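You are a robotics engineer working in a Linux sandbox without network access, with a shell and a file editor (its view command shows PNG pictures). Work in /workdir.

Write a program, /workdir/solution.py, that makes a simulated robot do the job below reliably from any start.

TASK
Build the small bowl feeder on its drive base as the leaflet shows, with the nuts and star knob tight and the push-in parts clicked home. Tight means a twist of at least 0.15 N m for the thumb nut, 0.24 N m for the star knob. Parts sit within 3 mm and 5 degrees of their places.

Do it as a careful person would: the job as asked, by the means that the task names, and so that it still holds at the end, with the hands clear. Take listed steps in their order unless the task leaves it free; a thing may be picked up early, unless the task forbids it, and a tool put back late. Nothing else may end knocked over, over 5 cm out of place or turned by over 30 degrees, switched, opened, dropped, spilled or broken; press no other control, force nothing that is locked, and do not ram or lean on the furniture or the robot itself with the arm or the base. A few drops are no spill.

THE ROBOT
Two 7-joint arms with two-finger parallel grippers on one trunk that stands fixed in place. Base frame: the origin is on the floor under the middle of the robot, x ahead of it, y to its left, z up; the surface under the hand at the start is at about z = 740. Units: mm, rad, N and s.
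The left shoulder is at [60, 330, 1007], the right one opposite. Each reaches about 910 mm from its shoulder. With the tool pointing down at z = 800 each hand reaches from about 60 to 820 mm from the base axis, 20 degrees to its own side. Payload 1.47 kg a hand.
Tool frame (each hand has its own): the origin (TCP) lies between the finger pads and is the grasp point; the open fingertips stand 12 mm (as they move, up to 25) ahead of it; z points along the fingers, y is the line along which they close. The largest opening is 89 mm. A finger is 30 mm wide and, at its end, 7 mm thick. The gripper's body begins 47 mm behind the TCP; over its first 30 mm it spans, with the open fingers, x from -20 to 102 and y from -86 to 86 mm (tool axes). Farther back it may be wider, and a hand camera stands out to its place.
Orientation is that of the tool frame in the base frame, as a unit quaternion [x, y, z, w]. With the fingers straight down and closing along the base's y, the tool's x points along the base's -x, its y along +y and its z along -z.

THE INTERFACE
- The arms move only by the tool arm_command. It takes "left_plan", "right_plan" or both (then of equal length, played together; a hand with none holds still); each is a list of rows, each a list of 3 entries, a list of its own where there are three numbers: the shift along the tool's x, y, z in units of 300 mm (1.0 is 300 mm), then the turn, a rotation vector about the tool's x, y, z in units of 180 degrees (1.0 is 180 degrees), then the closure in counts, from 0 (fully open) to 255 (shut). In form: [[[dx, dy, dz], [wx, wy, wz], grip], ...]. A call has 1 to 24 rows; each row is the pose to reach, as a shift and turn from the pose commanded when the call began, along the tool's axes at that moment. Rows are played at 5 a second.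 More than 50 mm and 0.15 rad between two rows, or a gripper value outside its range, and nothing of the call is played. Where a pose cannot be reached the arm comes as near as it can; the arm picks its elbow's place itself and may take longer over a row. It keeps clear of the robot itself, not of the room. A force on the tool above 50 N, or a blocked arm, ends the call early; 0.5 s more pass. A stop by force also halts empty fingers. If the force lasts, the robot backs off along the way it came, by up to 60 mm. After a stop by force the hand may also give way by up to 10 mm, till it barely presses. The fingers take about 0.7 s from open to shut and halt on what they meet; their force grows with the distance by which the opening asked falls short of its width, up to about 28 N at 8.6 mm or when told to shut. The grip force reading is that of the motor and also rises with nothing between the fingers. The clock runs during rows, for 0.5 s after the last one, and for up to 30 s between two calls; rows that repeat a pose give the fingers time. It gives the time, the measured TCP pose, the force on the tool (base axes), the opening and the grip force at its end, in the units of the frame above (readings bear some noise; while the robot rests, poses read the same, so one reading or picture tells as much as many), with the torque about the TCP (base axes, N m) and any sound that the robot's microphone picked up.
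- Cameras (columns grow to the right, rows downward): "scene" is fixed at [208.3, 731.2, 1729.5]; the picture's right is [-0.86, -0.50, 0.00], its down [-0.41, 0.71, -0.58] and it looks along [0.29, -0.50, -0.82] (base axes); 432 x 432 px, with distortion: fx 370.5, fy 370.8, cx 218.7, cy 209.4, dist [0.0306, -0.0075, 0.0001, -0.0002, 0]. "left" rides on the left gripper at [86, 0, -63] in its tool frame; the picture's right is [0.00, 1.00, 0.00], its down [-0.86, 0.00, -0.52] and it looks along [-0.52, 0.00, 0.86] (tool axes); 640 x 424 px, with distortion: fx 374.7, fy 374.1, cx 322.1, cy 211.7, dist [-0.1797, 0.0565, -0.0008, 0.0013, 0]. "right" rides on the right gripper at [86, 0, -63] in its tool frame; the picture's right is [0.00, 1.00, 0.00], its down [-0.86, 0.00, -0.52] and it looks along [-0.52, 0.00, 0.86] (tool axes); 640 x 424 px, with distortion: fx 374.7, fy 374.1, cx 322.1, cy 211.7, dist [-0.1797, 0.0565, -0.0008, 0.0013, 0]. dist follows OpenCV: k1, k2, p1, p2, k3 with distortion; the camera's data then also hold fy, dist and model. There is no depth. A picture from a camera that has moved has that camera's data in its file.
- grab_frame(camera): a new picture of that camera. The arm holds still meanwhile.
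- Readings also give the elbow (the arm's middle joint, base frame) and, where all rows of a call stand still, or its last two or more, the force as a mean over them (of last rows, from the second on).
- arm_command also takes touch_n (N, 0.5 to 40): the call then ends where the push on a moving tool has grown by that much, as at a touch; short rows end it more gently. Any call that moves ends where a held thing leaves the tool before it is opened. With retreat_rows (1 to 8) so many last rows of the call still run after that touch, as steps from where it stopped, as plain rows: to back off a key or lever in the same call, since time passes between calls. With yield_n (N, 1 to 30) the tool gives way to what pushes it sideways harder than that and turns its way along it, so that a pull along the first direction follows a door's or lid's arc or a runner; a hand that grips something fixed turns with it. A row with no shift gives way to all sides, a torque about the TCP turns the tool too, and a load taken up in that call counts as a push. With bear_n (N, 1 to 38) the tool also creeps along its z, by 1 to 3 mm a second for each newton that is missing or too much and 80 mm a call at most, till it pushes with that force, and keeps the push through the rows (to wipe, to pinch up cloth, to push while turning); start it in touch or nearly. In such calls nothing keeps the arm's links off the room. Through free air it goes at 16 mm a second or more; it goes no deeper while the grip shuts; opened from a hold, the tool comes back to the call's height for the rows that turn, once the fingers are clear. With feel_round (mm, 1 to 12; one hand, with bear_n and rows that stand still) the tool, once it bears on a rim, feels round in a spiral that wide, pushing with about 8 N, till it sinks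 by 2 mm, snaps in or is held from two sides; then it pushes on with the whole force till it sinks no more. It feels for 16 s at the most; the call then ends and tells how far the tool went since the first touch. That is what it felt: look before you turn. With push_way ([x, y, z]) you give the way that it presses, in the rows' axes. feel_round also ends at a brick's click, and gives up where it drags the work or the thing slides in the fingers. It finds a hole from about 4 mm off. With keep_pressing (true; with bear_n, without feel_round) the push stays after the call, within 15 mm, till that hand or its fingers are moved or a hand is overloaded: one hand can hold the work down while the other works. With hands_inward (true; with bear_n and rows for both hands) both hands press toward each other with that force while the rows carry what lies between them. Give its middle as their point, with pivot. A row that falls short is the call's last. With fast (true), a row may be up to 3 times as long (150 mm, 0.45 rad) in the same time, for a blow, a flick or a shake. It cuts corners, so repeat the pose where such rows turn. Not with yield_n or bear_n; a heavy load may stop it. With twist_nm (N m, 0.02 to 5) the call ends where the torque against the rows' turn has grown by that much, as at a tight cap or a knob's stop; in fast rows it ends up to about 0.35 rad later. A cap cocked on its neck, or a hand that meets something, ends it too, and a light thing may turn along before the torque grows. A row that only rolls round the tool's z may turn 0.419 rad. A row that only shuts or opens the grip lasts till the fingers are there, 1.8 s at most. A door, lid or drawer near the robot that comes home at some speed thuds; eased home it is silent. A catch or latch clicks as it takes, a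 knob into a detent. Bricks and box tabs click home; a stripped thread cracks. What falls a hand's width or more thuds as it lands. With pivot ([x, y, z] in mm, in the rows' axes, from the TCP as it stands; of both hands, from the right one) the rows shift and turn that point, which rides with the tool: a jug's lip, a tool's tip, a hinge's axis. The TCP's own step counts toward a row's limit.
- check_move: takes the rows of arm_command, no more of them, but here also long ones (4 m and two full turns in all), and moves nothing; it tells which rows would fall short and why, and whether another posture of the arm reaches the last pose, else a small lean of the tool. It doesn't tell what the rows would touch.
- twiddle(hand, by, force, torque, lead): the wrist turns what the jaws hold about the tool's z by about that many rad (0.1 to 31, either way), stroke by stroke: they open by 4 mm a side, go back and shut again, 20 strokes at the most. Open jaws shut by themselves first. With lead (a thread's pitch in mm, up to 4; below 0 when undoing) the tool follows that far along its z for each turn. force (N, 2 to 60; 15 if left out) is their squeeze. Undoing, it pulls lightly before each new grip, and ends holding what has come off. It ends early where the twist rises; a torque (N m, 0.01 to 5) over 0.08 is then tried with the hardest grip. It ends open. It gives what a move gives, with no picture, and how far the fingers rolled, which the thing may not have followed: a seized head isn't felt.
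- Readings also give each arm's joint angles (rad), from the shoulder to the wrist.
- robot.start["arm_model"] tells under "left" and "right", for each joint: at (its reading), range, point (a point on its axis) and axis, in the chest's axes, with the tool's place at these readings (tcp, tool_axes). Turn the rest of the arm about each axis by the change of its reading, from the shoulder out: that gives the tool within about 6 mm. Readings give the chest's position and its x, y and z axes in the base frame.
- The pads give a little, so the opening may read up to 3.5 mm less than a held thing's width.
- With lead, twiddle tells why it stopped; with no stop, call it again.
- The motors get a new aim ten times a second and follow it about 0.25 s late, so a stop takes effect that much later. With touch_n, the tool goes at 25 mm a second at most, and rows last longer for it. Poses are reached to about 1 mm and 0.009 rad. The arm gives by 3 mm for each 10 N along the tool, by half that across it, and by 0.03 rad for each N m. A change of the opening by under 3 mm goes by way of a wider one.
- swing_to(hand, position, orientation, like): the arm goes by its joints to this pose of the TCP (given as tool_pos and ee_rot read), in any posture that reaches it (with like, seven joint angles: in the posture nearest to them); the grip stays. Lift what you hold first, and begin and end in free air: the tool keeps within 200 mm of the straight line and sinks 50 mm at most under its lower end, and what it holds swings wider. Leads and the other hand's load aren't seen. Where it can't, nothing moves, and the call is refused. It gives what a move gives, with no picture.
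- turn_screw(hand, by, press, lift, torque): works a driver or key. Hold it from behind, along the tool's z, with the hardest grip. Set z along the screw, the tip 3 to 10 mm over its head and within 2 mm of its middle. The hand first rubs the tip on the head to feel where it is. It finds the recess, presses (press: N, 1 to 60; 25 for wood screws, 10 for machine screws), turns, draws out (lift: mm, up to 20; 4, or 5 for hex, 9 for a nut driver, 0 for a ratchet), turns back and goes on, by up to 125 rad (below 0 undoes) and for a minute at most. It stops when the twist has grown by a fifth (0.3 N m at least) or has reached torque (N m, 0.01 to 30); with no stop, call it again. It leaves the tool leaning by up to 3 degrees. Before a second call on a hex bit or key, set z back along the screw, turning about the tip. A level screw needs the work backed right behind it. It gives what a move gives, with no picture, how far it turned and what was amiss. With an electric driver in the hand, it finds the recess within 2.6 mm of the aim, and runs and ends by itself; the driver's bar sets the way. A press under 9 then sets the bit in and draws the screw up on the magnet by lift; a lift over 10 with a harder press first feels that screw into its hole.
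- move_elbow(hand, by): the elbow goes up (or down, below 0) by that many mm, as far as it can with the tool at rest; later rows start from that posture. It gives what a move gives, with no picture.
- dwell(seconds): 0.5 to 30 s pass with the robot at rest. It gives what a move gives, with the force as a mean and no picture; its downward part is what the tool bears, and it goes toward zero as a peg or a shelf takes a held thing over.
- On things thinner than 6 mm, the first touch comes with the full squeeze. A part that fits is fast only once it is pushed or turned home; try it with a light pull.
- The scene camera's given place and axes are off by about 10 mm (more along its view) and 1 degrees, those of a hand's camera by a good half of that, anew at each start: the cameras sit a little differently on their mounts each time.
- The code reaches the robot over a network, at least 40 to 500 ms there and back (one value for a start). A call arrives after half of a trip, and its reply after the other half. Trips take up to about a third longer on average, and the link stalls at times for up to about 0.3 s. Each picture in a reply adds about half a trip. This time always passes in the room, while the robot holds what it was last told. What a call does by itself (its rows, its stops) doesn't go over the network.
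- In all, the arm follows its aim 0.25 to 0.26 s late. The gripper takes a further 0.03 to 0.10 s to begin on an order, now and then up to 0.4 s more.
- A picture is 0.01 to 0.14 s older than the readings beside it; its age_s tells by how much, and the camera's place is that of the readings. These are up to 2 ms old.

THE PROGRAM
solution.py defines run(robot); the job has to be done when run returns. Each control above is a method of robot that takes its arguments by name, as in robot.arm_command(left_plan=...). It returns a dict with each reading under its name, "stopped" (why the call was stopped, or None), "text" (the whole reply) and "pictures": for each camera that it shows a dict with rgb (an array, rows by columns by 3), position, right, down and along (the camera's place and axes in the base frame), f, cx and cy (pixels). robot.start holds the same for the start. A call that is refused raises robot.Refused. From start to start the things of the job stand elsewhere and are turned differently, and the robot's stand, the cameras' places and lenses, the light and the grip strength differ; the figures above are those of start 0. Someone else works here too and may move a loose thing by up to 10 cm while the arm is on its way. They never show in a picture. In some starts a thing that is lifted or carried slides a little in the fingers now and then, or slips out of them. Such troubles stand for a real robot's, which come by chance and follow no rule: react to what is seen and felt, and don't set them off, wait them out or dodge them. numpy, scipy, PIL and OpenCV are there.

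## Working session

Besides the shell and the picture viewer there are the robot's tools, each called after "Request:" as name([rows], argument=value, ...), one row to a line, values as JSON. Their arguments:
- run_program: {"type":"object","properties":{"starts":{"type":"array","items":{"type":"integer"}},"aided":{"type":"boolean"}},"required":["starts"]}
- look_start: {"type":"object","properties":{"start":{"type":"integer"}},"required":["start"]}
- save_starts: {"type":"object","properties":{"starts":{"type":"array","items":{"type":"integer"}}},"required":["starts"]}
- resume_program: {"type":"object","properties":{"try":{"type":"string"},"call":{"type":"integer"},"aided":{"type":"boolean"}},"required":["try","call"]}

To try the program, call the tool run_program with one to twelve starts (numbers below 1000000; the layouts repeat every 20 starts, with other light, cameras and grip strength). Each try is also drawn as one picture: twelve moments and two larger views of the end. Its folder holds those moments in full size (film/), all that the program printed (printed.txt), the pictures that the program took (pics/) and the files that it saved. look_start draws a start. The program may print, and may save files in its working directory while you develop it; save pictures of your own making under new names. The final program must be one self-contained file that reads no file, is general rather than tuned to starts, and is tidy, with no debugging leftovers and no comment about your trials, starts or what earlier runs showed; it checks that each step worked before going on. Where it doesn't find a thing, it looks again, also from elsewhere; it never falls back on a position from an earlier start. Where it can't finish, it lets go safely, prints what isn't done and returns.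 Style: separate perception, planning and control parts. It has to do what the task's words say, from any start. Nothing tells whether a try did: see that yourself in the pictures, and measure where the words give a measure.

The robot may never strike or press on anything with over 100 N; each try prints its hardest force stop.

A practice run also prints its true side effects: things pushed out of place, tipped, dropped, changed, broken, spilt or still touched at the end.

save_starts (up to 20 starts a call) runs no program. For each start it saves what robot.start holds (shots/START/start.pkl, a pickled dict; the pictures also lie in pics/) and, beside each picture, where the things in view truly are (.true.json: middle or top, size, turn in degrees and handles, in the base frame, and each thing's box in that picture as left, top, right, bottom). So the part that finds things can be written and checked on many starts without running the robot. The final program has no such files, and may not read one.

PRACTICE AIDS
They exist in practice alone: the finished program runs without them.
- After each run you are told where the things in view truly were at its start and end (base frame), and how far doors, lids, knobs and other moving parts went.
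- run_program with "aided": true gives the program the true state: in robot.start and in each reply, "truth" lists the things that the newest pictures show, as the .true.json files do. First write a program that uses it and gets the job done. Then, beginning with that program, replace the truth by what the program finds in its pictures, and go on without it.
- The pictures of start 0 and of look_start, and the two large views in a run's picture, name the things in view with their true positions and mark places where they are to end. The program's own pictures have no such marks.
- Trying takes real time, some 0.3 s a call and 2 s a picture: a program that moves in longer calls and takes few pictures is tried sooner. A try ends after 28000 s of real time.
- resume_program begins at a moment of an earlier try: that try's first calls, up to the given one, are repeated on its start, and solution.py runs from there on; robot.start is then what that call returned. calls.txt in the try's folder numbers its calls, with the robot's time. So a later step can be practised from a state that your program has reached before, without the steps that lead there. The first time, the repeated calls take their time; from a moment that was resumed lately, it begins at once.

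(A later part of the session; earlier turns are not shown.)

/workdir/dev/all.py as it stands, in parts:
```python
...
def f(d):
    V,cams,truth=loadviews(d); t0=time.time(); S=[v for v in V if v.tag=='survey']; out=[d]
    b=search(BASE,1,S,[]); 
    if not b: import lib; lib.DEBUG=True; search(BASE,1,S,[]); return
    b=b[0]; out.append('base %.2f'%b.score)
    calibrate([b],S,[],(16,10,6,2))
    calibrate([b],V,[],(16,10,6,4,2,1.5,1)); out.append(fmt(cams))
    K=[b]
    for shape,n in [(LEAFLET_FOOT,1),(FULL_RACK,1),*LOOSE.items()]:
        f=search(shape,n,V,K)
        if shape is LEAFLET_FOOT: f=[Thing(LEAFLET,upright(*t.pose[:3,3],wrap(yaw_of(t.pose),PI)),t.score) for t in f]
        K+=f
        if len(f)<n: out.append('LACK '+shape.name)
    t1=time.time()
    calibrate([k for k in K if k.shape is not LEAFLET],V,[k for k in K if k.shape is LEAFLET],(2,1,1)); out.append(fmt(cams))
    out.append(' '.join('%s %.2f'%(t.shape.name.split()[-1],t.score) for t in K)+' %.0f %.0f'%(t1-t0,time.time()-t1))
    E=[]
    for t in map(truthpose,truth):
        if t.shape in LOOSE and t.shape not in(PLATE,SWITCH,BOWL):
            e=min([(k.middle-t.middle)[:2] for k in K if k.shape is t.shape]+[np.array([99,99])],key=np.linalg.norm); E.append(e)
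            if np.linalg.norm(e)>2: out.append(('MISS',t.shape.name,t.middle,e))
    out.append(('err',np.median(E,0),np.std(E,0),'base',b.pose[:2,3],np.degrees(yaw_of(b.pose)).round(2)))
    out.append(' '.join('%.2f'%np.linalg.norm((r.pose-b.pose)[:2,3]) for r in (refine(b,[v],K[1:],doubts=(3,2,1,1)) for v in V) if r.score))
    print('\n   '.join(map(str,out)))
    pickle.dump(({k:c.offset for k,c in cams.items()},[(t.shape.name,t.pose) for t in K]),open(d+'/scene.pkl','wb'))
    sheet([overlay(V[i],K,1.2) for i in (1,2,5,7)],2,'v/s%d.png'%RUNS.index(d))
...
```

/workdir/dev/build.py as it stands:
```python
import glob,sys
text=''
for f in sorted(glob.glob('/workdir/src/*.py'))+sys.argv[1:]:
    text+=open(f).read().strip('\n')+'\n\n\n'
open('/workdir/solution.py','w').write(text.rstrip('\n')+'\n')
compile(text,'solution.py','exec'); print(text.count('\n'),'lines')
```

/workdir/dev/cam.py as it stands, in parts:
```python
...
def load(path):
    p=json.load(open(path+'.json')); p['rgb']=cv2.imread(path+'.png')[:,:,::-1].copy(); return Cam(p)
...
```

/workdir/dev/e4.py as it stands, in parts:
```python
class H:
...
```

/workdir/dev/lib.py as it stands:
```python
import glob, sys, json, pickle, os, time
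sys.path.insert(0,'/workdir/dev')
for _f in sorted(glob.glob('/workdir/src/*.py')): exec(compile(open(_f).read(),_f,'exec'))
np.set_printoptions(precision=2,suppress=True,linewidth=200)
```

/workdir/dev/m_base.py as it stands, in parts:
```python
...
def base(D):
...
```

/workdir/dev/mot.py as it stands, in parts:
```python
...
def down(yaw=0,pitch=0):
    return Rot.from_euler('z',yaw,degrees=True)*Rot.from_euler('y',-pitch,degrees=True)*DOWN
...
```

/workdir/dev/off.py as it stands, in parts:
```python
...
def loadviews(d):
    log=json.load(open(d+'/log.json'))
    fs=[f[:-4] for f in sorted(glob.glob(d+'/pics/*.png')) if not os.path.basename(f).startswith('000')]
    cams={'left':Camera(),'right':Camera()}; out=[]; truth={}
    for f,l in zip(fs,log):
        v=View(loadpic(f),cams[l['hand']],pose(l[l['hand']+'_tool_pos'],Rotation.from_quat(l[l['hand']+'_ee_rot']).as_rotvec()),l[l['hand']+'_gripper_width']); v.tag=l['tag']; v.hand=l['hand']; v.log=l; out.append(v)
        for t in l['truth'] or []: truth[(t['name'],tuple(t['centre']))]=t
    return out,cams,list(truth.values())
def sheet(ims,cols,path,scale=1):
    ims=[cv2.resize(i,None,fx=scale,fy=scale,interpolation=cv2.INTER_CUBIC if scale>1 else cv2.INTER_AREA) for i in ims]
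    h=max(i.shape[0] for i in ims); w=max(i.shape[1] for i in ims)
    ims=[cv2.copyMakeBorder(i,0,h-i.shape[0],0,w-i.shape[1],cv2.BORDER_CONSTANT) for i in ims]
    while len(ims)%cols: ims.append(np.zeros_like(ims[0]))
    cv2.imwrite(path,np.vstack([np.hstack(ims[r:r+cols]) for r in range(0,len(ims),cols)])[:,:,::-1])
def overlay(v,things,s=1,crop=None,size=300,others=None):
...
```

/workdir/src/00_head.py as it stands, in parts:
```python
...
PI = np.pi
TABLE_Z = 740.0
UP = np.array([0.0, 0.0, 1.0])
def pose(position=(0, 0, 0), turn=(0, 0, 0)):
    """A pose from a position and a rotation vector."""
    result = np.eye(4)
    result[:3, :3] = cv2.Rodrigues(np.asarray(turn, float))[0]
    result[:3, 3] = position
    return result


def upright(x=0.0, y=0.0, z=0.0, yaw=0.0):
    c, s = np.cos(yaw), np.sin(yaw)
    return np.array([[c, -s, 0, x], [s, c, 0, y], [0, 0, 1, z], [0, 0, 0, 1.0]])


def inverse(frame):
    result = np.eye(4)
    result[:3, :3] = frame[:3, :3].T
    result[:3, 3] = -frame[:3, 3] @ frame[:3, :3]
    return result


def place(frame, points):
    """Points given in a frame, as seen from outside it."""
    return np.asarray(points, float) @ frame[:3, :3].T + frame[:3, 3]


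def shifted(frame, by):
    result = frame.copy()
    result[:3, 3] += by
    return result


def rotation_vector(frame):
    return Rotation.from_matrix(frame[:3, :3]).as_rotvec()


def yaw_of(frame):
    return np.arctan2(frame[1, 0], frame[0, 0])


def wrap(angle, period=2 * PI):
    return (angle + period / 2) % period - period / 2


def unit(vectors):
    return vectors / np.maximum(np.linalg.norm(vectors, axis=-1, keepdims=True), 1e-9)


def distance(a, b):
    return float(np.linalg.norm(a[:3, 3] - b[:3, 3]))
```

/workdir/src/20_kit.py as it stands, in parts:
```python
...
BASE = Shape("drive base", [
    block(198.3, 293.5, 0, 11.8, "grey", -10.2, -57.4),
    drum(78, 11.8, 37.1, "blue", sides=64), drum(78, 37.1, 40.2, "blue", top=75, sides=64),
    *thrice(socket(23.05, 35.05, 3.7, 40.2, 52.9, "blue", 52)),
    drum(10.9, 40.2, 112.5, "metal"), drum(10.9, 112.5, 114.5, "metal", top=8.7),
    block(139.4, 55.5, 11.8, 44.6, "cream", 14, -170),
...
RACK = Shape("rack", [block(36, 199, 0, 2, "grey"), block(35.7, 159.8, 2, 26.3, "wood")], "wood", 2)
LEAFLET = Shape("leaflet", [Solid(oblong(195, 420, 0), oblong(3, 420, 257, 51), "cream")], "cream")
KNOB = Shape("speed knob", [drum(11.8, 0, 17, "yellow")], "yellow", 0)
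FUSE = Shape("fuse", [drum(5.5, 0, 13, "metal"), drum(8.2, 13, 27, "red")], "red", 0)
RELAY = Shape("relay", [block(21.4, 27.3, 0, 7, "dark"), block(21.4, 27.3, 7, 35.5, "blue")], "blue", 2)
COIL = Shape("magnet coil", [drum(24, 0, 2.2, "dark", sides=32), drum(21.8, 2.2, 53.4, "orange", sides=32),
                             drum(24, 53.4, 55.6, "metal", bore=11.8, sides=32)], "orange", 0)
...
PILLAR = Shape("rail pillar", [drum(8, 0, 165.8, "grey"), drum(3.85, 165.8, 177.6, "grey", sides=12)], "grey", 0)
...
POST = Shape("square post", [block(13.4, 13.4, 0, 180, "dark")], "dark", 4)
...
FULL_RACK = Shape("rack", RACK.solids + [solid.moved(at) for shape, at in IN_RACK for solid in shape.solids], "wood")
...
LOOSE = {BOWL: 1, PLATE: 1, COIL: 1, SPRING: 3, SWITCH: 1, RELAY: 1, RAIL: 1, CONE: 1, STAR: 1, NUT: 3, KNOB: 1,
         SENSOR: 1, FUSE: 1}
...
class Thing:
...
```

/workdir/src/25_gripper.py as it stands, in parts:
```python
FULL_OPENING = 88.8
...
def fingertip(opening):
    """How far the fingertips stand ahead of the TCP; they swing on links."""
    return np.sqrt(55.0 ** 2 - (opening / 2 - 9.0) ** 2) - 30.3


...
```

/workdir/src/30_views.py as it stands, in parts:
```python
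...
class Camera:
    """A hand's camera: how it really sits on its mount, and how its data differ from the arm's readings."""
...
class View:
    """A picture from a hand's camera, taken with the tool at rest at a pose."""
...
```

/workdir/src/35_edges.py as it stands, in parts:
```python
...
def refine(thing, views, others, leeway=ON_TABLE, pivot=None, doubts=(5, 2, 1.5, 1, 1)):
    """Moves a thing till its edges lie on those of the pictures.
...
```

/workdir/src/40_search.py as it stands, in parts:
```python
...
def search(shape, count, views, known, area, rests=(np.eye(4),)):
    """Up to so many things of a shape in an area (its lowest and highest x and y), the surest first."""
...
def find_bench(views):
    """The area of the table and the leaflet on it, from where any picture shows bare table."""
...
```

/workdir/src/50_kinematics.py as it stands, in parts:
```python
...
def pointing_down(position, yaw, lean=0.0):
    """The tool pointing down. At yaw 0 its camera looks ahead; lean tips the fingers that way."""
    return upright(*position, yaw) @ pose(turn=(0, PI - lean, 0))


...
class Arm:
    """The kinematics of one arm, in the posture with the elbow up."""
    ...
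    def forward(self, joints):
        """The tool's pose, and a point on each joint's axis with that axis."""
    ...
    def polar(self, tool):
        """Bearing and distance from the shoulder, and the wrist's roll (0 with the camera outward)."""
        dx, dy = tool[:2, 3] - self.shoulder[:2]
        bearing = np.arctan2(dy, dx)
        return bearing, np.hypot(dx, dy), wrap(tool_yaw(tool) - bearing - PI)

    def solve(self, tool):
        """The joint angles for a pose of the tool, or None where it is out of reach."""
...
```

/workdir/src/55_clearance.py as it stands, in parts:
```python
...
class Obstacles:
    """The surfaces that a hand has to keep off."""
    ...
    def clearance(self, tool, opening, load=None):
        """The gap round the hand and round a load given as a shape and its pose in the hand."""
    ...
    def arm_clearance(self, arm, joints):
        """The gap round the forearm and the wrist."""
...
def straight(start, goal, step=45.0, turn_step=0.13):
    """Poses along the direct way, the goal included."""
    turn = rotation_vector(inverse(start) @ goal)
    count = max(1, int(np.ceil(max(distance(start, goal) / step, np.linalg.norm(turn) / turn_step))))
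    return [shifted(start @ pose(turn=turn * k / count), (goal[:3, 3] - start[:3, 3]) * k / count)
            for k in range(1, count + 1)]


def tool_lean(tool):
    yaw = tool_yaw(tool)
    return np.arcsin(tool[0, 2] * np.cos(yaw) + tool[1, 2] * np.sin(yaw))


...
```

View /workdir/v/a.png

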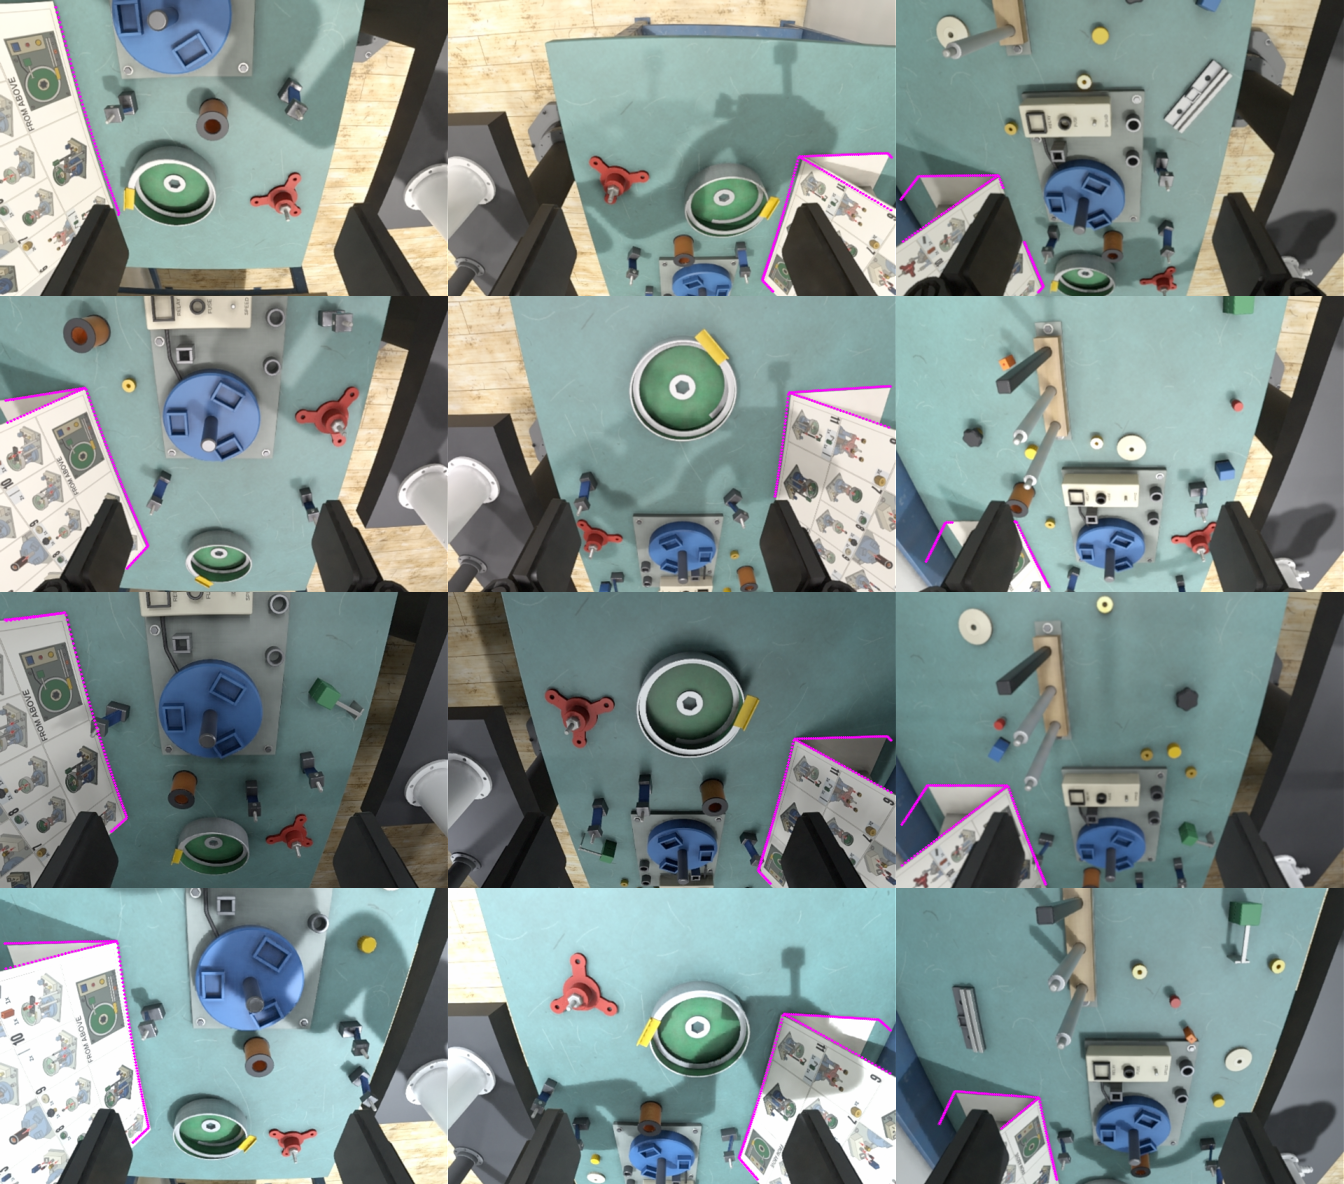

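```bash
cd /workdir
python - <<'E'
s=open('src/55_clearance.py').read()
s=s[:s.index('def tool_lean')]+'''def raised(arm, tool, height):
    """The tool lifted to a height, and drawn in or out till the arm reaches it; with its joint angles."""
    inward = np.r_[unit(arm.shoulder[:2] - tool[:2, 3]), 0] * np.sign(arm.polar(tool)[1] - 450)
    for shift in range(0, 200, 20):
        high = shifted(tool, (height - tool[2, 3]) * UP + shift * inward)
        joints = arm.solve(high)
        if joints is not None:
            return high, joints
    return None, None


@dataclass
class Route:
    """Straight up, across by the joints, and straight down."""
    rise: list
    over: np.ndarray
    joints: np.ndarray
    gap: float


def plan_route(arm, obstacles, start, goal, opening, load=None):
    """The lowest route that is well clear of everything, else the clearest; None if there is none."""
    hang = max(start[2, 3] - place(start @ load.pose, load.shape.corners)[:, 2].min() if load else 0.0, 28.0)
    routes = []
    for height in np.arange(90, 340, 30) + TABLE_Z + hang:
        (high, first), (over, last) = (raised(arm, tool, max(height, tool[2, 3])) for tool in (start, goal))
        if high is None or over is None:
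            continue
        count = int(np.abs(last - first)[[0, 1, 3, 6]].dot([14, 14, 10, 4])) + 2
        postures = np.linspace(first, last, count)
        across = [arm.forward(joints)[0] for joints in postures]
        upright_legs = straight(start, high, 25.0)[1:] + straight(goal, over, 25.0)[1:]
        gap = min([obstacles.clearance(tool, opening, load) for tool in across]
                  + [obstacles.clearance(tool, opening, load) + 18 for tool in upright_legs]
                  + [obstacles.arm_clearance(arm, joints) for joints in postures[::2]])
        routes.append(Route(straight(start, high), over, last, gap))
        if gap > 20:
            break
    return max(routes, key=lambda route: route.gap, default=None)
'''
open('src/55_clearance.py','w').write(s)
E
cat > src/70_hand.py <<'E'
# ======================================================================================
# Control
# ======================================================================================

class Trouble(Exception):
    """A step that did not work out as planned."""


class Link:
    """The robot, and its latest readings."""

    def __init__(self, robot):
        self.robot, self.reading = robot, robot.start

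    def call(self, control, **arguments):
        try:
            self.reading = getattr(self.robot, control)(**arguments)
        except self.robot.Refused as refusal:
            raise Trouble(f"{control} was refused: {refusal}") from refusal
        return self.reading


class Hand:
    """One arm with its gripper and its camera."""
    SHUT = 255

    def __init__(self, link, side):
        self.link, self.side = link, side
        chest = np.eye(4)
        chest[:3] = np.c_[np.transpose(link.reading["chest axes"]), link.reading["chest position"]]
        self.arm = Arm(link.reading["arm_model"][side], chest)
        self.camera = Camera()
        self.closure = 0
        self.load = None        # the part in the fingers, with its pose in the tool's frame

    def read(self, name):
        return self.link.reading[f"{self.side}_{name}"]

    @property
    def tool(self):
        return pose(self.read("tool_pos"), Rotation.from_quat(self.read("ee_rot")).as_rotvec())

    @property
    def opening(self):
        return self.read("gripper_width")

    def look(self):
        picture = self.link.robot.grab_frame(camera=self.side)["pictures"][self.side]
        return View(picture, self.camera, self.tool, self.opening)

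    def play(self, way, **options):
        """Passes through poses of the tool in one call."""
        into = inverse(self.tool)
        rows = [[((into @ tool)[:3, 3] / 300).tolist(), (rotation_vector(into @ tool) / PI).tolist(), self.closure]
                for tool in way]
        return self.link.call("arm_command", **{f"{self.side}_plan": rows}, **options)

    def move(self, goal, step=40.0, **options):
        """Goes straight to a pose."""
        way = straight(self.tool, goal, step)
        while len(way) > 23:
            self.play(way[:23], **options)
            way = straight(self.tool, goal, step)
        return self.play(way + way[-1:], **options)

    def settle(self, goal, within=0.35):
        """Corrects the pose till the readings show the goal."""
        for _ in range(3):
            if distance(self.tool, goal) < within and np.linalg.norm(rotation_vector(inverse(self.tool) @ goal)) < 0.005:
                break
            self.move(goal)

    def swing(self, goal, joints):
        return self.link.call("swing_to", hand=self.side, position=goal[:3, 3].tolist(), like=joints.tolist(),
                              orientation=Rotation.from_matrix(goal[:3, :3]).as_quat().tolist())

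    def travel(self, goal, obstacles):
        route = plan_route(self.arm, obstacles, self.tool, goal, self.opening, self.load)
        if route is None or route.gap < 5:
            raise Trouble("no clear route")
        if distance(self.tool, route.rise[-1]) > 5:
            self.move(route.rise[-1])
        self.swing(route.over, route.joints)
        self.move(goal)

    def aim_fingers(self, opening):
        self.closure = int(np.clip(round(self.SHUT * (1 - opening / FULL_OPENING)), 0, self.SHUT))

    def set_fingers(self, opening):
        self.aim_fingers(opening)
        return self.play([self.tool])
E
cat > dev/xlib.py <<'E'
# dev helpers appended to experiments
import pickle, base64, json
SH={s.name:s for s in [BASE,LEAFLET,RACK,FULL_RACK,PILLAR,POST,*LOOSE]}
np.set_printoptions(precision=2,suppress=True,linewidth=200)
def gpose(width,tip,yaw,lean=0.,x=0.,y=0.):
    T=pointing_down([x,y,tip+15.5*abs(np.sin(lean))+6*np.cos(lean)],yaw,lean)
    return shifted(T,-T[:3,2]*(fingertip(width)-6))
class X:
    def __init__(s,robot,resume=False):
        offs,K,start=pickle.loads(base64.b64decode(STATE))
        s.link=Link(robot); now=s.link.reading; s.link.reading=dict(start,**{k:v for k,v in now.items() if k in()})
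        s.H={h:Hand(s.link,h) for h in('left','right')}; s.link.reading=now
        for h in s.H: s.H[h].camera.offset=offs[h]
        s.K=[Thing(SH[n],p) for n,p in K]; s.base=s.K[0]; s.log=[]
        if not resume:
            for h in s.H.values(): T=s.parkpose(h); h.swing(T,h.arm.solve(T))
    def parkpose(s,h): return pointing_down([330,430*np.sign(h.arm.shoulder[1]),1100],np.sign(h.arm.shoulder[1])*PI*.75)
    def park(s,h): h.travel(s.parkpose(h),Obstacles(s.K))
    def get(s,shape): return [k for k in s.K if k.shape is shape and not k.fitted][0]
    def look(s,h,tag):
        v=h.look(); s.log.append(dict(tag=tag,hand=h.side,truth=None,load=h.load and (h.load.shape.name,h.load.pose.tolist()),**{k:x for k,x in s.link.reading.items() if k not in('pictures','text','truth','arm_model')})); json.dump(s.log,open('log.json','w')); return v
    def say(s,h,tag,ref=None):
        r=s.link.reading; P=h.tool@h.load.pose if h.load else h.tool
        extra={k:v for k,v in r.items() if not k.startswith(('left','right','chest')) and k not in('t','pictures','text','truth') and v}
        print('%s t=%.0f'%(tag,r['t']),(P[:3,3]-(ref[:3,3] if ref is not None else 0)).round(1),'F',r.get(h.side+'_mean force',h.read('ft_force')),'w',h.opening,extra or '')
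    def choose(s,h,thing,seats,width,tip,yaws,x=0,y=0,leans=(0,)):
        others=Obstacles([k for k in s.K if k is not thing]); best=None
        for lean in leans:
          for yaw in yaws:
            G=gpose(width,tip,yaw,lean,x,y); A=thing.pose@G
            if h.arm.solve(A) is None or h.arm.solve(shifted(A,60*UP)) is None: continue
            ga=min(others.clearance(shifted(A,d*UP),width+14) for d in(0,30,60))
            for S in seats:
                B=S@G
                if h.arm.solve(B) is None or h.arm.solve(shifted(B,80*UP)) is None: continue
                gb=others.clearance(B,width+10); c=min(ga,12)+min(gb,12)-abs(lean)*20-abs(h.arm.polar(A)[2])*.5-abs(h.arm.polar(B)[2])*.5
                if best is None or c>best[0]: best=(c,G,S,ga,gb)
        print(thing.shape.name,'gaps',np.array(best[3:])); return best[1],best[2]
    def pick(s,h,thing,G,width,lift=40,margin=14):
        others=[k for k in s.K if k is not thing]; O=Obstacles(s.K)
        h.aim_fingers(width+margin); h.travel(shifted(thing.pose@G,60*UP),O)
        v=s.look(h,'hover '+thing.shape.name); r=refine(thing,[v],others,leeway=ON_TABLE*[1,1,1,1,1,thing.shape.fold>0])
        print(' seen',(r.pose-thing.pose)[:2,3],'%.2f'%r.score); thing.pose=r.pose
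        A=thing.pose@G; h.move(A,25,touch_n=10) if 0 else h.move(A,25); e=h.tool[:3,3]-A[:3,3]; h.settle(A); print(' err',e,h.tool[:3,3]-A[:3,3])
        h.set_fingers(0); s.say(h,' shut'); h.load=Thing(thing.shape,inverse(h.tool)@thing.pose); h.load.pose[1,3]=inverse(G)[1,3]
        s.K.remove(thing); h.move(shifted(h.tool,lift*UP),20); s.say(h,' lifted')
    def inhand(s,h):
        v=s.look(h,'held '+h.load.shape.name); t=Thing(h.load.shape,v.tool@h.load.pose)
        r=refine(t,[v],[],np.array([3,.5,3,.02,.15,.02]),v.tool,(5,2,1.5,1,1)); d=inverse(v.tool)@r.pose@inverse(h.load.pose)
        print(' held',d[:3,3],np.degrees(rotation_vector(d)),'%.2f'%r.score); return inverse(v.tool)@r.pose
    def above(s,h,S,height):
        B=shifted(S,height*UP)@inverse(h.load.pose); h.travel(B,Obstacles(s.K)); return B
    def release(s,h,S,width,up=60):
        t=Thing(h.load.shape,h.tool@h.load.pose,fitted=True); h.load=None; h.set_fingers(width+10); s.say(h,' open'); h.move(shifted(h.tool,up*UP),25)
        v=s.look(h,'placed '+t.shape.name); r=refine(t,[v],s.K,np.array([2,2,3,.03,.03,.1*(t.shape.fold>0)])); d=inverse(S)@r.pose
        print(' placed',d[:3,3],np.degrees(rotation_vector(d)),'%.2f'%r.score); s.K.append(r); return r
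E
cat > dev/mk.py <<'E'
import sys,pickle,base64,subprocess
run,prog=sys.argv[1:3]
offs,K=pickle.load(open(run+'/scene.pkl','rb'))
st=pickle.load(open('shots/%s/start.pkl'%run.split('start')[1],'rb'))
st={k:v for k,v in st.items() if k in('arm_model','chest axes','chest position')}
open('/tmp/state.py','w').write('STATE=%r\n'%base64.b64encode(pickle.dumps((offs,K,st))))
subprocess.run(['python','dev/build.py','/tmp/state.py','dev/xlib.py',prog])
E
python - <<'E'
s=open('dev/all.py').read()
s=s.replace("b=search(BASE,1,S,[]); ","area,L=find_bench(S); b=search(BASE,1,S,[],area)").replace("search(BASE,1,S,[]); return","return")
s=s.replace("K=[b]\n","area,L=find_bench(V); K=[b,L]\n").replace("(LEAFLET_FOOT,1),","").replace("search(shape,n,V,K)","search(shape,n,V,K,area)")
s=s.replace("        if shape is LEAFLET_FOOT: f=[Thing(LEAFLET,upright(*t.pose[:3,3],wrap(yaw_of(t.pose),PI)),t.score) for t in f]\n","")
open('dev/all.py','w').write(s)
E
time OMP_NUM_THREADS=1 OPENBLAS_NUM_THREADS=1 python -u dev/all.py | grep -v '^   \[array'; python -c "
import pickle; print(pickle.load(open('/workdir/shots/1/start.pkl','rb')).keys())
for n,p in pickle.load(open('/workdir/runs/006_start1/scene.pkl','rb'))[1]: print(n,p[:2,3].round(),end='; ')"
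```

```text
runs/007_start0
   base 0.41
   base 0.41 leaflet 0.89 rack 0.50 bowl 0.65 plate 0.62 coil 0.57 pack 0.62 pack 0.60 pack 0.60 switch 0.62 relay 0.61 rail 0.68 cone 0.76 knob 0.55 nut 0.71 nut 0.68 nut 0.56 knob 0.72 sensor 0.62 fuse 0.61 38 8
   ('err', array([-0.03,  0.  ]), array([0.38, 0.4 ]), 'base', array([529.9 , 155.36]), np.float64(0.04))
   0.11 0.43 0.13 0.25 0.05 0.58 0.38 0.01 0.35 0.14 0.28 0.28
runs/006_start1
   base 0.41
   base 0.41 leaflet 0.92 rack 0.46 bowl 0.66 plate 0.61 coil 0.57 pack 0.60 pack 0.57 pack 0.56 switch 0.54 relay 0.58 rail 0.73 cone 0.71 knob 0.58 nut 0.66 nut 0.64 nut 0.61 knob 0.72 sensor 0.62 fuse 0.60 40 8
   ('err', array([0.01, 0.02]), array([0.31, 0.33]), 'base', array([579.82,   5.37]), np.float64(0.01))
   0.20 0.28 0.35 0.26 0.30 1.07 0.12 0.15 0.42 0.13 0.09 0.31
runs/007_start12
   base 0.41
   base 0.41 leaflet 0.89 rack 0.50 bowl 0.65 plate 0.60 coil 0.54 pack 0.56 pack 0.55 pack 0.54 switch 0.55 relay 0.59 rail 0.72 cone 0.69 knob 0.41 nut 0.66 nut 0.54 nut 0.51 knob 0.71 sensor 0.56 fuse 0.52 42 11
   ('err', array([-0.14,  0.03]), array([0.28, 0.19]), 'base', array([479.85, -44.89]), np.float64(0.01))
   0.33 0.04 0.20 0.19 0.16 0.35 0.23 0.09 0.17 0.13 0.17 0.39
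runs/007_start2
   base 0.37
   base 0.37 leaflet 0.93 rack 0.55 bowl 0.56 plate 0.59 coil 0.50 pack 0.56 pack 0.55 pack 0.50 switch 0.65 relay 0.65 rail 0.74 cone 0.72 knob 0.50 nut 0.69 nut 0.64 nut 0.60 knob 0.74 sensor 0.71 fuse 0.63 46 12
   ('err', array([-0.32,  0.1 ]), array([0.38, 0.42]), 'base', array([479.89,  55.09]), np.float64(0.04))
   0.10 0.09 0.55 0.08 0.30 0.88 0.10 0.17 0.15 0.04 0.14 0.08
runs/007_start3
   base 0.36
   base 0.36 leaflet 0.77 rack 0.42 bowl 0.59 plate 0.58 coil 0.40 pack 0.56 pack 0.52 pack 0.52 switch 0.55 relay 0.52 rail 0.58 cone 0.74 knob 0.51 nut 0.69 nut 0.68 nut 0.68 knob 0.70 sensor 0.60 fuse 0.53 52 10
   ('err', array([-0.2 , -0.03]), array([0.22, 0.37]), 'base', array([529.68, 155.17]), np.float64(0.06))
   0.09 0.11 0.12 0.08 0.30 2.21 0.13 0.06 0.17 0.25 0.20 0.18
runs/007_start5
   base 0.34
   LACK star knob
   base 0.34 leaflet 0.93 rack 0.42 bowl 0.62 plate 0.66 coil 0.43 pack 0.59 pack 0.55 pack 0.53 switch 0.52 relay 0.55 rail 0.57 cone 0.76 nut 0.66 nut 0.63 nut 0.55 knob 0.73 sensor 0.73 fuse 0.59 51 10
   ('MISS', 'star knob', array([ 311.  , -456.  ,  754.85]), array([99, 99]))
   ('err', array([ 0.01, -0.05]), array([29.73, 29.75]), 'base', array([479.96, 105.16]), np.float64(0.04))
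   0.21 0.08 0.29 0.06 0.16 1.01 0.13 0.27 0.07 0.08 0.13 0.05
runs/007_start9
   base 0.36
   base 0.36 leaflet 0.91 rack 0.57 bowl 0.59 plate 0.57 coil 0.43 pack 0.55 pack 0.53 pack 0.46 switch 0.63 relay 0.59 rail 0.66 cone 0.75 knob 0.53 nut 0.60 nut 0.56 nut 0.53 knob 0.67 sensor 0.65 fuse 0.56 40 10
   ('err', array([0.2 , 0.11]), array([0.33, 0.41]), 'base', array([480.04, -44.9 ]), np.float64(-0.0))
   0.28 0.31 1.04 0.29 0.17 0.55 0.19 0.02 0.22 0.14 0.06 0.19
dict_keys(['stopped', 'text', 't', 'left_tool_pos', 'left_ee_rot', 'left_ft_force', 'left_ft_torque', 'left_gripper_width', 'left_grip_force', 'left_joint angles', 'left_elbow', 'right_tool_pos', 'right_ee_rot', 'right_ft_force', 'right_ft_torque', 'right_gripper_width', 'right_grip_force', 'right_joint angles', 'right_elbow', 'chest position', 'chest axes', 'pictures', 'arm_model'])
drive base [580.   5.]; leaflet [852. 188.]; rack [ 665. -360.]; feeder bowl [608. 301.]; armature plate [396. 343.]; magnet coil [529. 157.]; spring pack [436. -63.]; spring pack [665. 135.]; spring pack [410. 118.]; level switch [ 777. -402.]; relay [ 387. -337.]; feed rail [ 391. -192.]; centre cone [ 767. -299.]; star knob [ 491. -345.]; thumb nut [ 700. -136.]; thumb nut [ 564. -216.]; thumb nut [ 548. -352.]; speed knob [ 537. -285.]; rail sensor [ 442. -465.]; fuse [ 452. -517.]; 
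real	3m48.419s
user	6m36.585s
sys	0m4.685s
```

```bash
cd /workdir && cat > dev/e5.py <<'E'
def seat(x,shape,at,width,tip,yaws,sym,entry,h,gx=0,gy=0,presses=(8,16,24),thing=None):
    h=x.H[h]; t=thing or x.get(shape)
    G,S=x.choose(h,t,[x.base.pose@at@upright(yaw=a) for a in sym],width,tip,yaws,gx,gy)
    x.pick(h,t,G,width); x.above(h,S,entry+25); x.inhand(h)
    B=S@inverse(h.load.pose); h.move(shifted(B,(entry+4)*UP)); h.settle(shifted(B,(entry+4)*UP)); x.say(h,' over',S)
    r=h.move(shifted(B,-3*UP),3,touch_n=3); x.say(h,' touch',S)
    for f in presses:
        r=h.play([h.tool]*6,bear_n=f); x.say(h,' bear %d'%f,S)
    if shape is KNOB: print(r['text'])
    x.inhand(h); return x.release(h,S,width)
R24=np.arange(24)*PI/12
def run(robot):
    x=X(robot)
    seat(x,KNOB,upright(-32,-170,45),23.6,4,R24,R24,13,'right')
    seat(x,FUSE,upright(13,-170,44.6),16.4,15,R24,R24,12.4,'right')
    seat(x,RELAY,upright(58,-170,44.6),27.3,15,(0,PI),(0,PI),9,'right')
    x.park(x.H['right'])
    seat(x,COIL,upright(0,0,40),48,30,R24,R24,74.5,'left')
E
python dev/mk.py runs/006_start1 dev/e5.py
```

```text
1041 lines
```

Request:
run_program(starts=[1], aided=true)

```text
start 1: the program ran to its end; ended at 184 s after 105 calls; force stops 0; side effects: none; picture: runs/008_start1/film.png
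truly, at the start (base frame, mm): magnet coil middle [529.0, 157.0, 768.0], turned -7.0 degrees; leaf spring pack middle [666.0, 134.0, 788.0], turned -88.0 degrees; leaf spring pack middle [436.0, -63.0, 788.0], turned -95.0 degrees; leaf spring pack middle [411.0, 118.0, 788.0], turned 61.0 degrees; armature plate middle [405.0, 349.0, 773.0], turned -73.0 degrees; feeder bowl middle [610.0, 300.0, 767.0], turned 76.0 degrees; centre cone middle [767.0, -299.0, 746.0], turned 44.0 degrees; feed rail middle [386.0, -188.0, 748.0], turned 55.0 degrees; square post middle [665.0, -420.0, 834.0], turned -90.0 degrees; level switch middle [804.0, -399.0, 762.0], turned -173.0 degrees; thumb nut middle [564.0, -216.0, 747.0], turned 134.0 degrees; thumb nut middle [548.0, -352.0, 747.0], turned 33.0 degrees; thumb nut middle [700.0, -137.0, 747.0], turned 154.0 degrees; star knob middle [491.0, -346.0, 755.0], turned 162.0 degrees; rail pillar middle [665.0, -300.0, 833.0], turned -90.0 degrees; rail pillar middle [665.0, -360.0, 833.0], turned -90.0 degrees
truly, at the end (base frame, mm): magnet coil middle [580.0, 5.0, 808.0], turned -30.0 degrees; leaf spring pack middle [666.0, 134.0, 788.0], turned -88.0 degrees; leaf spring pack middle [436.0, -63.0, 788.0], turned -95.0 degrees; leaf spring pack middle [411.0, 118.0, 788.0], turned 61.0 degrees; armature plate middle [405.0, 349.0, 773.0], turned -73.0 degrees; feeder bowl middle [610.0, 300.0, 767.0], turned 76.0 degrees; centre cone middle [767.0, -299.0, 746.0], turned 44.0 degrees; feed rail middle [386.0, -188.0, 748.0], turned 55.0 degrees; square post middle [665.0, -420.0, 834.0], turned -90.0 degrees; level switch middle [804.0, -399.0, 762.0], turned -173.0 degrees; thumb nut middle [564.0, -216.0, 747.0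], turned 134.0 degrees; thumb nut middle [548.0, -352.0, 747.0], turned 33.0 degrees; thumb nut middle [700.0, -137.0, 747.0], turned 154.0 degrees; star knob middle [491.0, -346.0, 755.0], turned 162.0 degrees; rail pillar middle [665.0, -300.0, 833.0], turned -90.0 degrees; rail pillar middle [665.0, -360.0, 833.0], turned -90.0 degrees

 bear 16 t=89 [ 0.5 -0.1  0.7] F [-5.1, -3.79, 10.62] w 17.0 {'heard': 'snap'}
 bear 24 t=90 [ 1.9  0.2 -1.1] F [-9.25, -5.43, 21.63] w 17.0 
 held [-2.65  0.03  0.19] [ 0.31 -0.39  0.04] 0.28
 open t=93 [ 594.4 -164.4  823.4] F [-0.06, 0.01, -0.02] w 26.7 
 placed [ 1.05 -0.89  1.46] [-0.33  0.45 -0.19] 0.51
relay gaps [30.    6.92]
 seen [-0.61 -0.21] 0.59
 err [-1.03 -1.04  3.  ] [ 0.07 -0.04 -0.  ]
 shut t=105 [ 386.1 -337.8  779.4] F [0.05, -0.33, 0.12] w 27.9 
 lifted t=106 [ 386.2 -336.3  779.3] F [-0.3, 0.6, -0.3] w 27.9 
 held [-4.74  0.04  2.43] [0.25 6.13 0.33] 0.43
 over t=117 [ 0.7 -0.1 13.8] F [0.0, 0.1, -0.8] w 27.9 
 touch t=118 [-0.6 -0.2  7.8] F [2.0, 0.9, -1.6] w 27.9 {'stopped': "stopped in row 5 (right hand): the force on the tool changed by as much as was asked; the commanded pose now lies on the row's line, as far along as the tool got", 'stopped in row 5 (right hand)': "the force on the tool changed by as much as was asked; the commanded pose now lies on the row's line, as far along as the tool got"}
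 bear 8 t=120 [-0.6  0.   6.9] F [-2.65, 0.36, 6.82] w 27.9 
 bear 16 t=122 [-0.5 -0.1  1.5] F [-6.18, -0.76, 12.64] w 27.9 {'heard': 'snap'}
 bear 24 t=124 [-0.2 -0.1  1.2] F [-11.23, -2.45, 21.63] w 27.9 
 held [-2.34  0.12  1.85] [-0.14  0.49 -0.15] 0.26
 open t=127 [ 637.8 -164.8  825.3] F [0.11, 0.11, 0.0] w 36.8 
 placed [-0.81  0.62  2.59] [ 1.09 -0.12  0.42] 0.49
magnet coil gaps [26.38 16.14]
 seen [-0.38 -0.3 ] 0.61
 err [-1.5   0.48  1.08] [-0.1  -0.22 -0.02]
 shut t=155 [529.2 157.2 793. ] F [0.02, 0.52, 0.22] w 46.9 
 lifted t=156 [529.2 158.1 779.4] F [0.4, -1.0, -3.6] w 46.9 
 held [-0.4   0.4  -0.47] [-0.17 -0.01 -0.82] 0.41
 over t=167 [ 0.   0.5 78.3] F [0.1, 0.3, -3.8] w 46.9 
 touch t=174 [ 0.6 -0.4  0. ] F [-0.1, 0.1, -2.9] w 46.9 {'stopped': "stopped in row 6 (left hand): the force on the tool changed by as much as was asked; the commanded pose now lies on the row's line, as far along as the tool got", 'stopped in row 6 (left hand)': "the force on the tool changed by as much as was asked; the commanded pose now lies on the row's line, as far along as the tool got"}
 bear 8 t=176 [ 0.7 -0.6  0. ] F [-3.97, 2.64, 4.48] w 46.9 
 bear 16 t=178 [ 3.8 -1.7 -3.3] F [-4.04, 2.69, 9.05] w 45.3 
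 bear 24 t=180 [  5.2  -3.7 -12.1] F [-3.11, 2.26, 14.3] w 46.1 
 held [-2.48 -0.2   2.06] [0.59 1.32 0.05] 0.06
 open t=182 [584.    2.  820.5] F [-0.29, 0.07, -0.11] w 58.4 
 placed [  4.85  -1.04 -10.81] [-0.08 -0.8  -0.21] 0.13
```

```bash
cd /workdir; head -30 runs/008_start1/printed.txt | cut -c1-900; cat > dev/pics.py <<'E'
from off import *
d=sys.argv[1]; fs=[f for f in sorted(glob.glob(d+'/pics/*.png')) if not os.path.basename(f).startswith('000')]
sel=eval(sys.argv[2]) if len(sys.argv)>2 else range(len(fs)); cols=int(sys.argv[3]) if len(sys.argv)>3 else 4; sc=float(sys.argv[4]) if len(sys.argv)>4 else .7
ims=[]
for k in sel:
    im=(255*(cv2.imread(fs[k])[:,:,::-1]/255.)**.8).astype('u1').copy(); cv2.putText(im,'%d %s'%(k%len(fs),os.path.basename(fs[k])[:-4]),(5,20),0,.7,(255,0,255),2); ims.append(im)
sheet(ims,cols,'v/a.png',sc)
E
python dev/pics.py runs/008_start1
```

```text
speed knob gaps [23.62  4.88]
 seen [ 0.14 -0.36] 0.63
 err [-1.74 -1.24 -0.63] [-0.44  0.06 -0.23]
 shut t=29 [ 536.5 -285.   768.4] F [-0.11, 0.15, -0.1] w 24.0 
 lifted t=31 [ 537.8 -281.2  780.1] F [-0.2, 0.6, -0.9] w 24.0 
 held [-2.   -0.14  2.65] [ 0.38 -1.7  -0.  ] 0.40
 over t=40 [-0.  -0.4 17.2] F [-0.2, 0.0, 0.2] w 24.0 
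 touch t=42 [ 0.1 -0.1  1.6] F [1.8, 1.4, -0.2] w 24.0 {'stopped': "stopped in row 7 (right hand): the force on the tool changed by as much as was asked; the commanded pose now lies on the row's line, as far along as the tool got", 'heard': 'snap', 'stopped in row 7 (right hand)': "the force on the tool changed by as much as was asked; the commanded pose now lies on the row's line, as far along as the tool got"}
 bear 8 t=44 [ 0.1 -0.1  1.5] F [-4.74, 1.16, 7.45] w 24.0 
 bear 16 t=46 [ 0.1 -0.   1.2] F [-8.22, -0.17, 14.81] w 24.0 
 bear 24 t=48 [ 1.6  0.4 -2.2] F [-9.3, -1.52, 21.43] w 24.0 
t: 47.9
left_tool_pos: [328.9, 429.9, 1100.3]
left_ee_rot: [0.923, -0.384, 0.002, 0.001]
left_ft_force: [-0.5, -0.3, 0.2]
left_mean force: [-0.1, -0.1, 0.3]
left_ft_torque: [-0.02, 0.01, 0.01]
left_gripper_width: 88.7
left_grip_force: 0.2
left_joint angles: [-0.326, -0.637, -0.021, 2.222, -0.009, 1.557, -1.131]
left_elbow: [-64.2, 287.1, 1274.9]
right_tool_pos: [549.0, -164.4, 811.2]
right_ee_rot: [0.991, 0.13, 0.002, -0.001]
right_ft_force: [-10.5, -2.9, 24.3]
right_mean force: [-9.3, -1.52, 21.43]
right_ft_torque: [-0.28, 0.36, 0.01]
right_gripper_width: 24.0
right_grip_force: 27.9
right_joint angles: [0.316, 0.367, 0.01, 2.049, -0.002, 0.721, 0.065]
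right_elbow: [204.5, -279.5, 1264.1]
```

View /workdir/v/a.png

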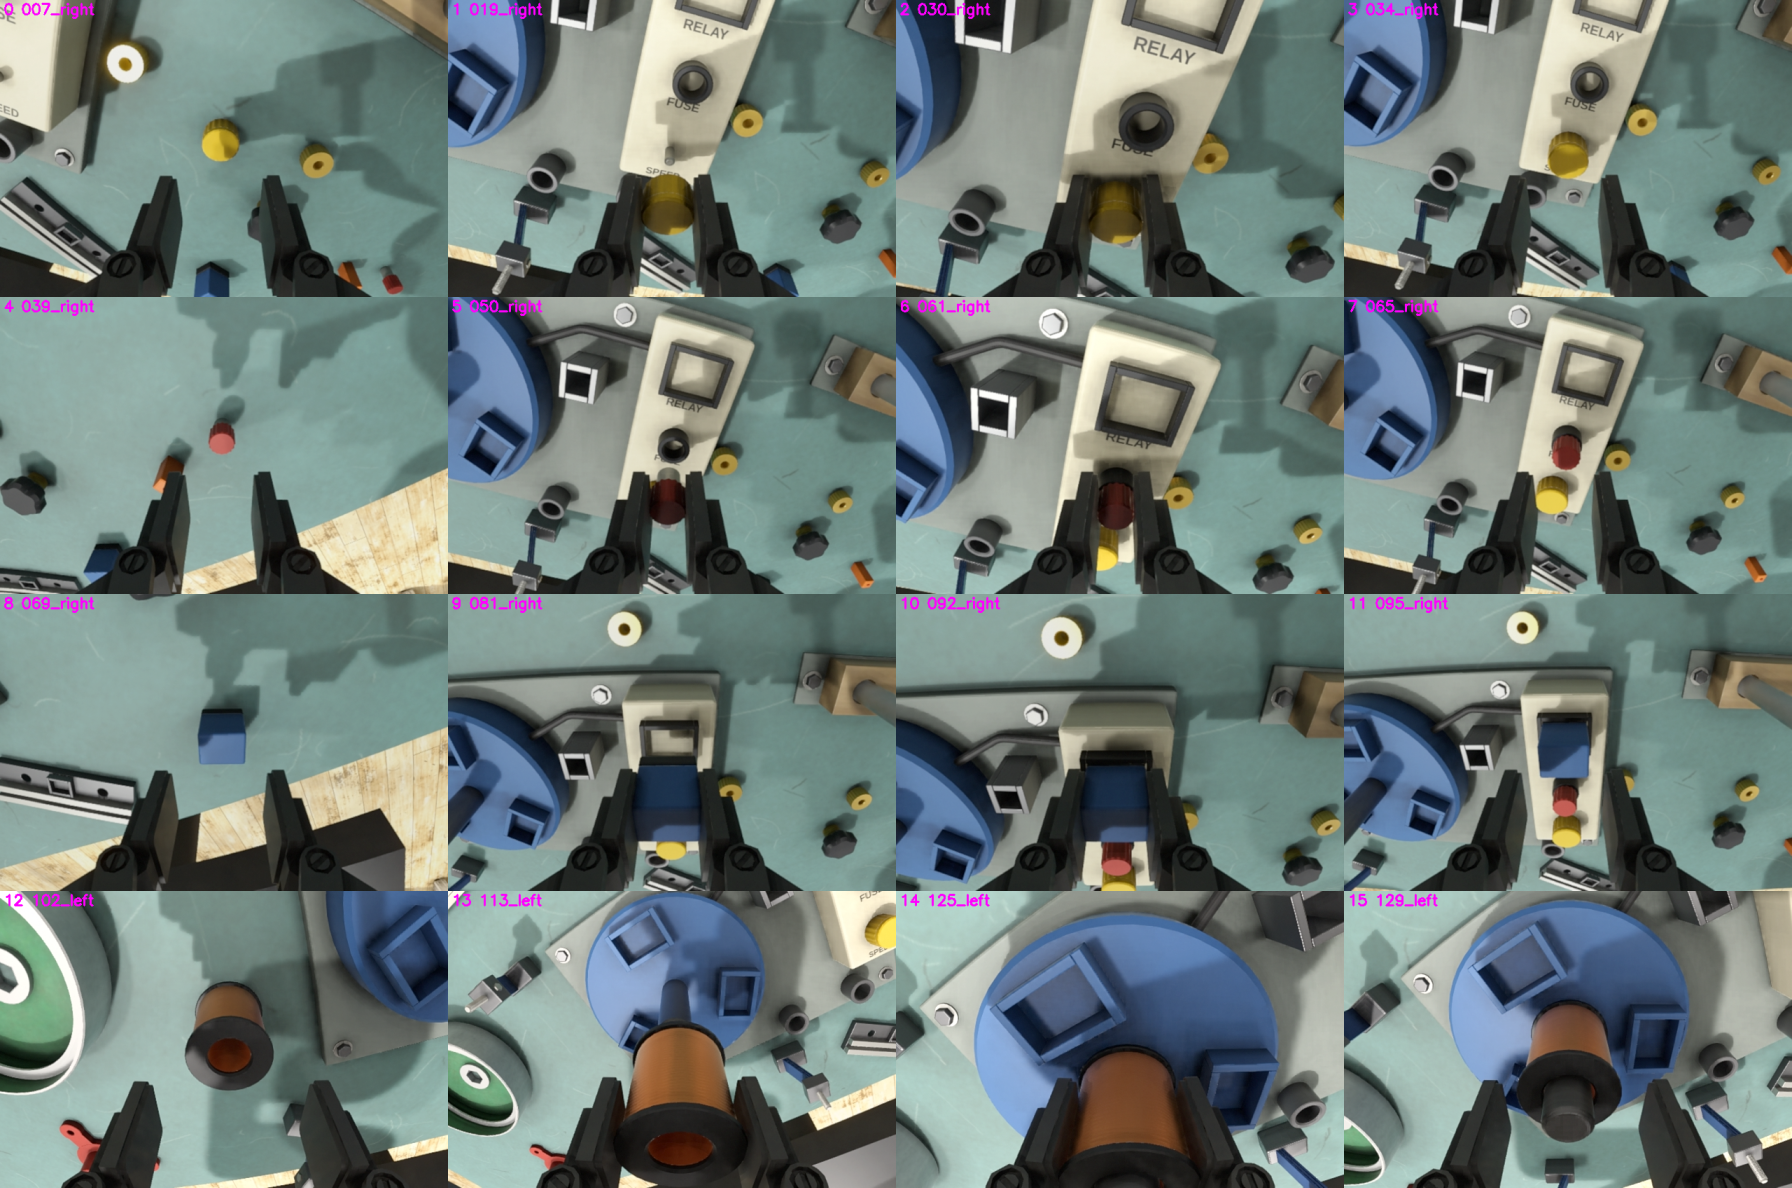

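```bash
cd /workdir && cat > dev/xl.py <<'E'
from off import *
SH={s.name:s for s in [BASE,LEAFLET,RACK,FULL_RACK,PILLAR,POST,*LOOSE]}
def xload(d,scene):
    offs,K=pickle.load(open(scene+'/scene.pkl','rb'))
    V,cams,_=loadviews(d)
    for k in cams: cams[k].offset=offs[k]
    for v in V:
        v.load=v.log.get('load') and Thing(SH[v.log['load'][0]],v.tool@np.array(v.log['load'][1]))
    return V,[Thing(SH[n],p) for n,p in K]
E
cat > dev/t2.py <<'E'
from xl import *
V,K=xload('runs/008_start1','runs/006_start1')
sheet([overlay(V[k],[V[k].load],crop=V[k].load,size=450) for k in (1,5,9,13)]+[overlay(V[k],K,crop=[t for t in K if t.shape is V[k+1].load.shape][0],size=450) for k in (0,4,8,12)],4,'v/a.png')
E
python dev/t2.py
```

```text
(no output)
```

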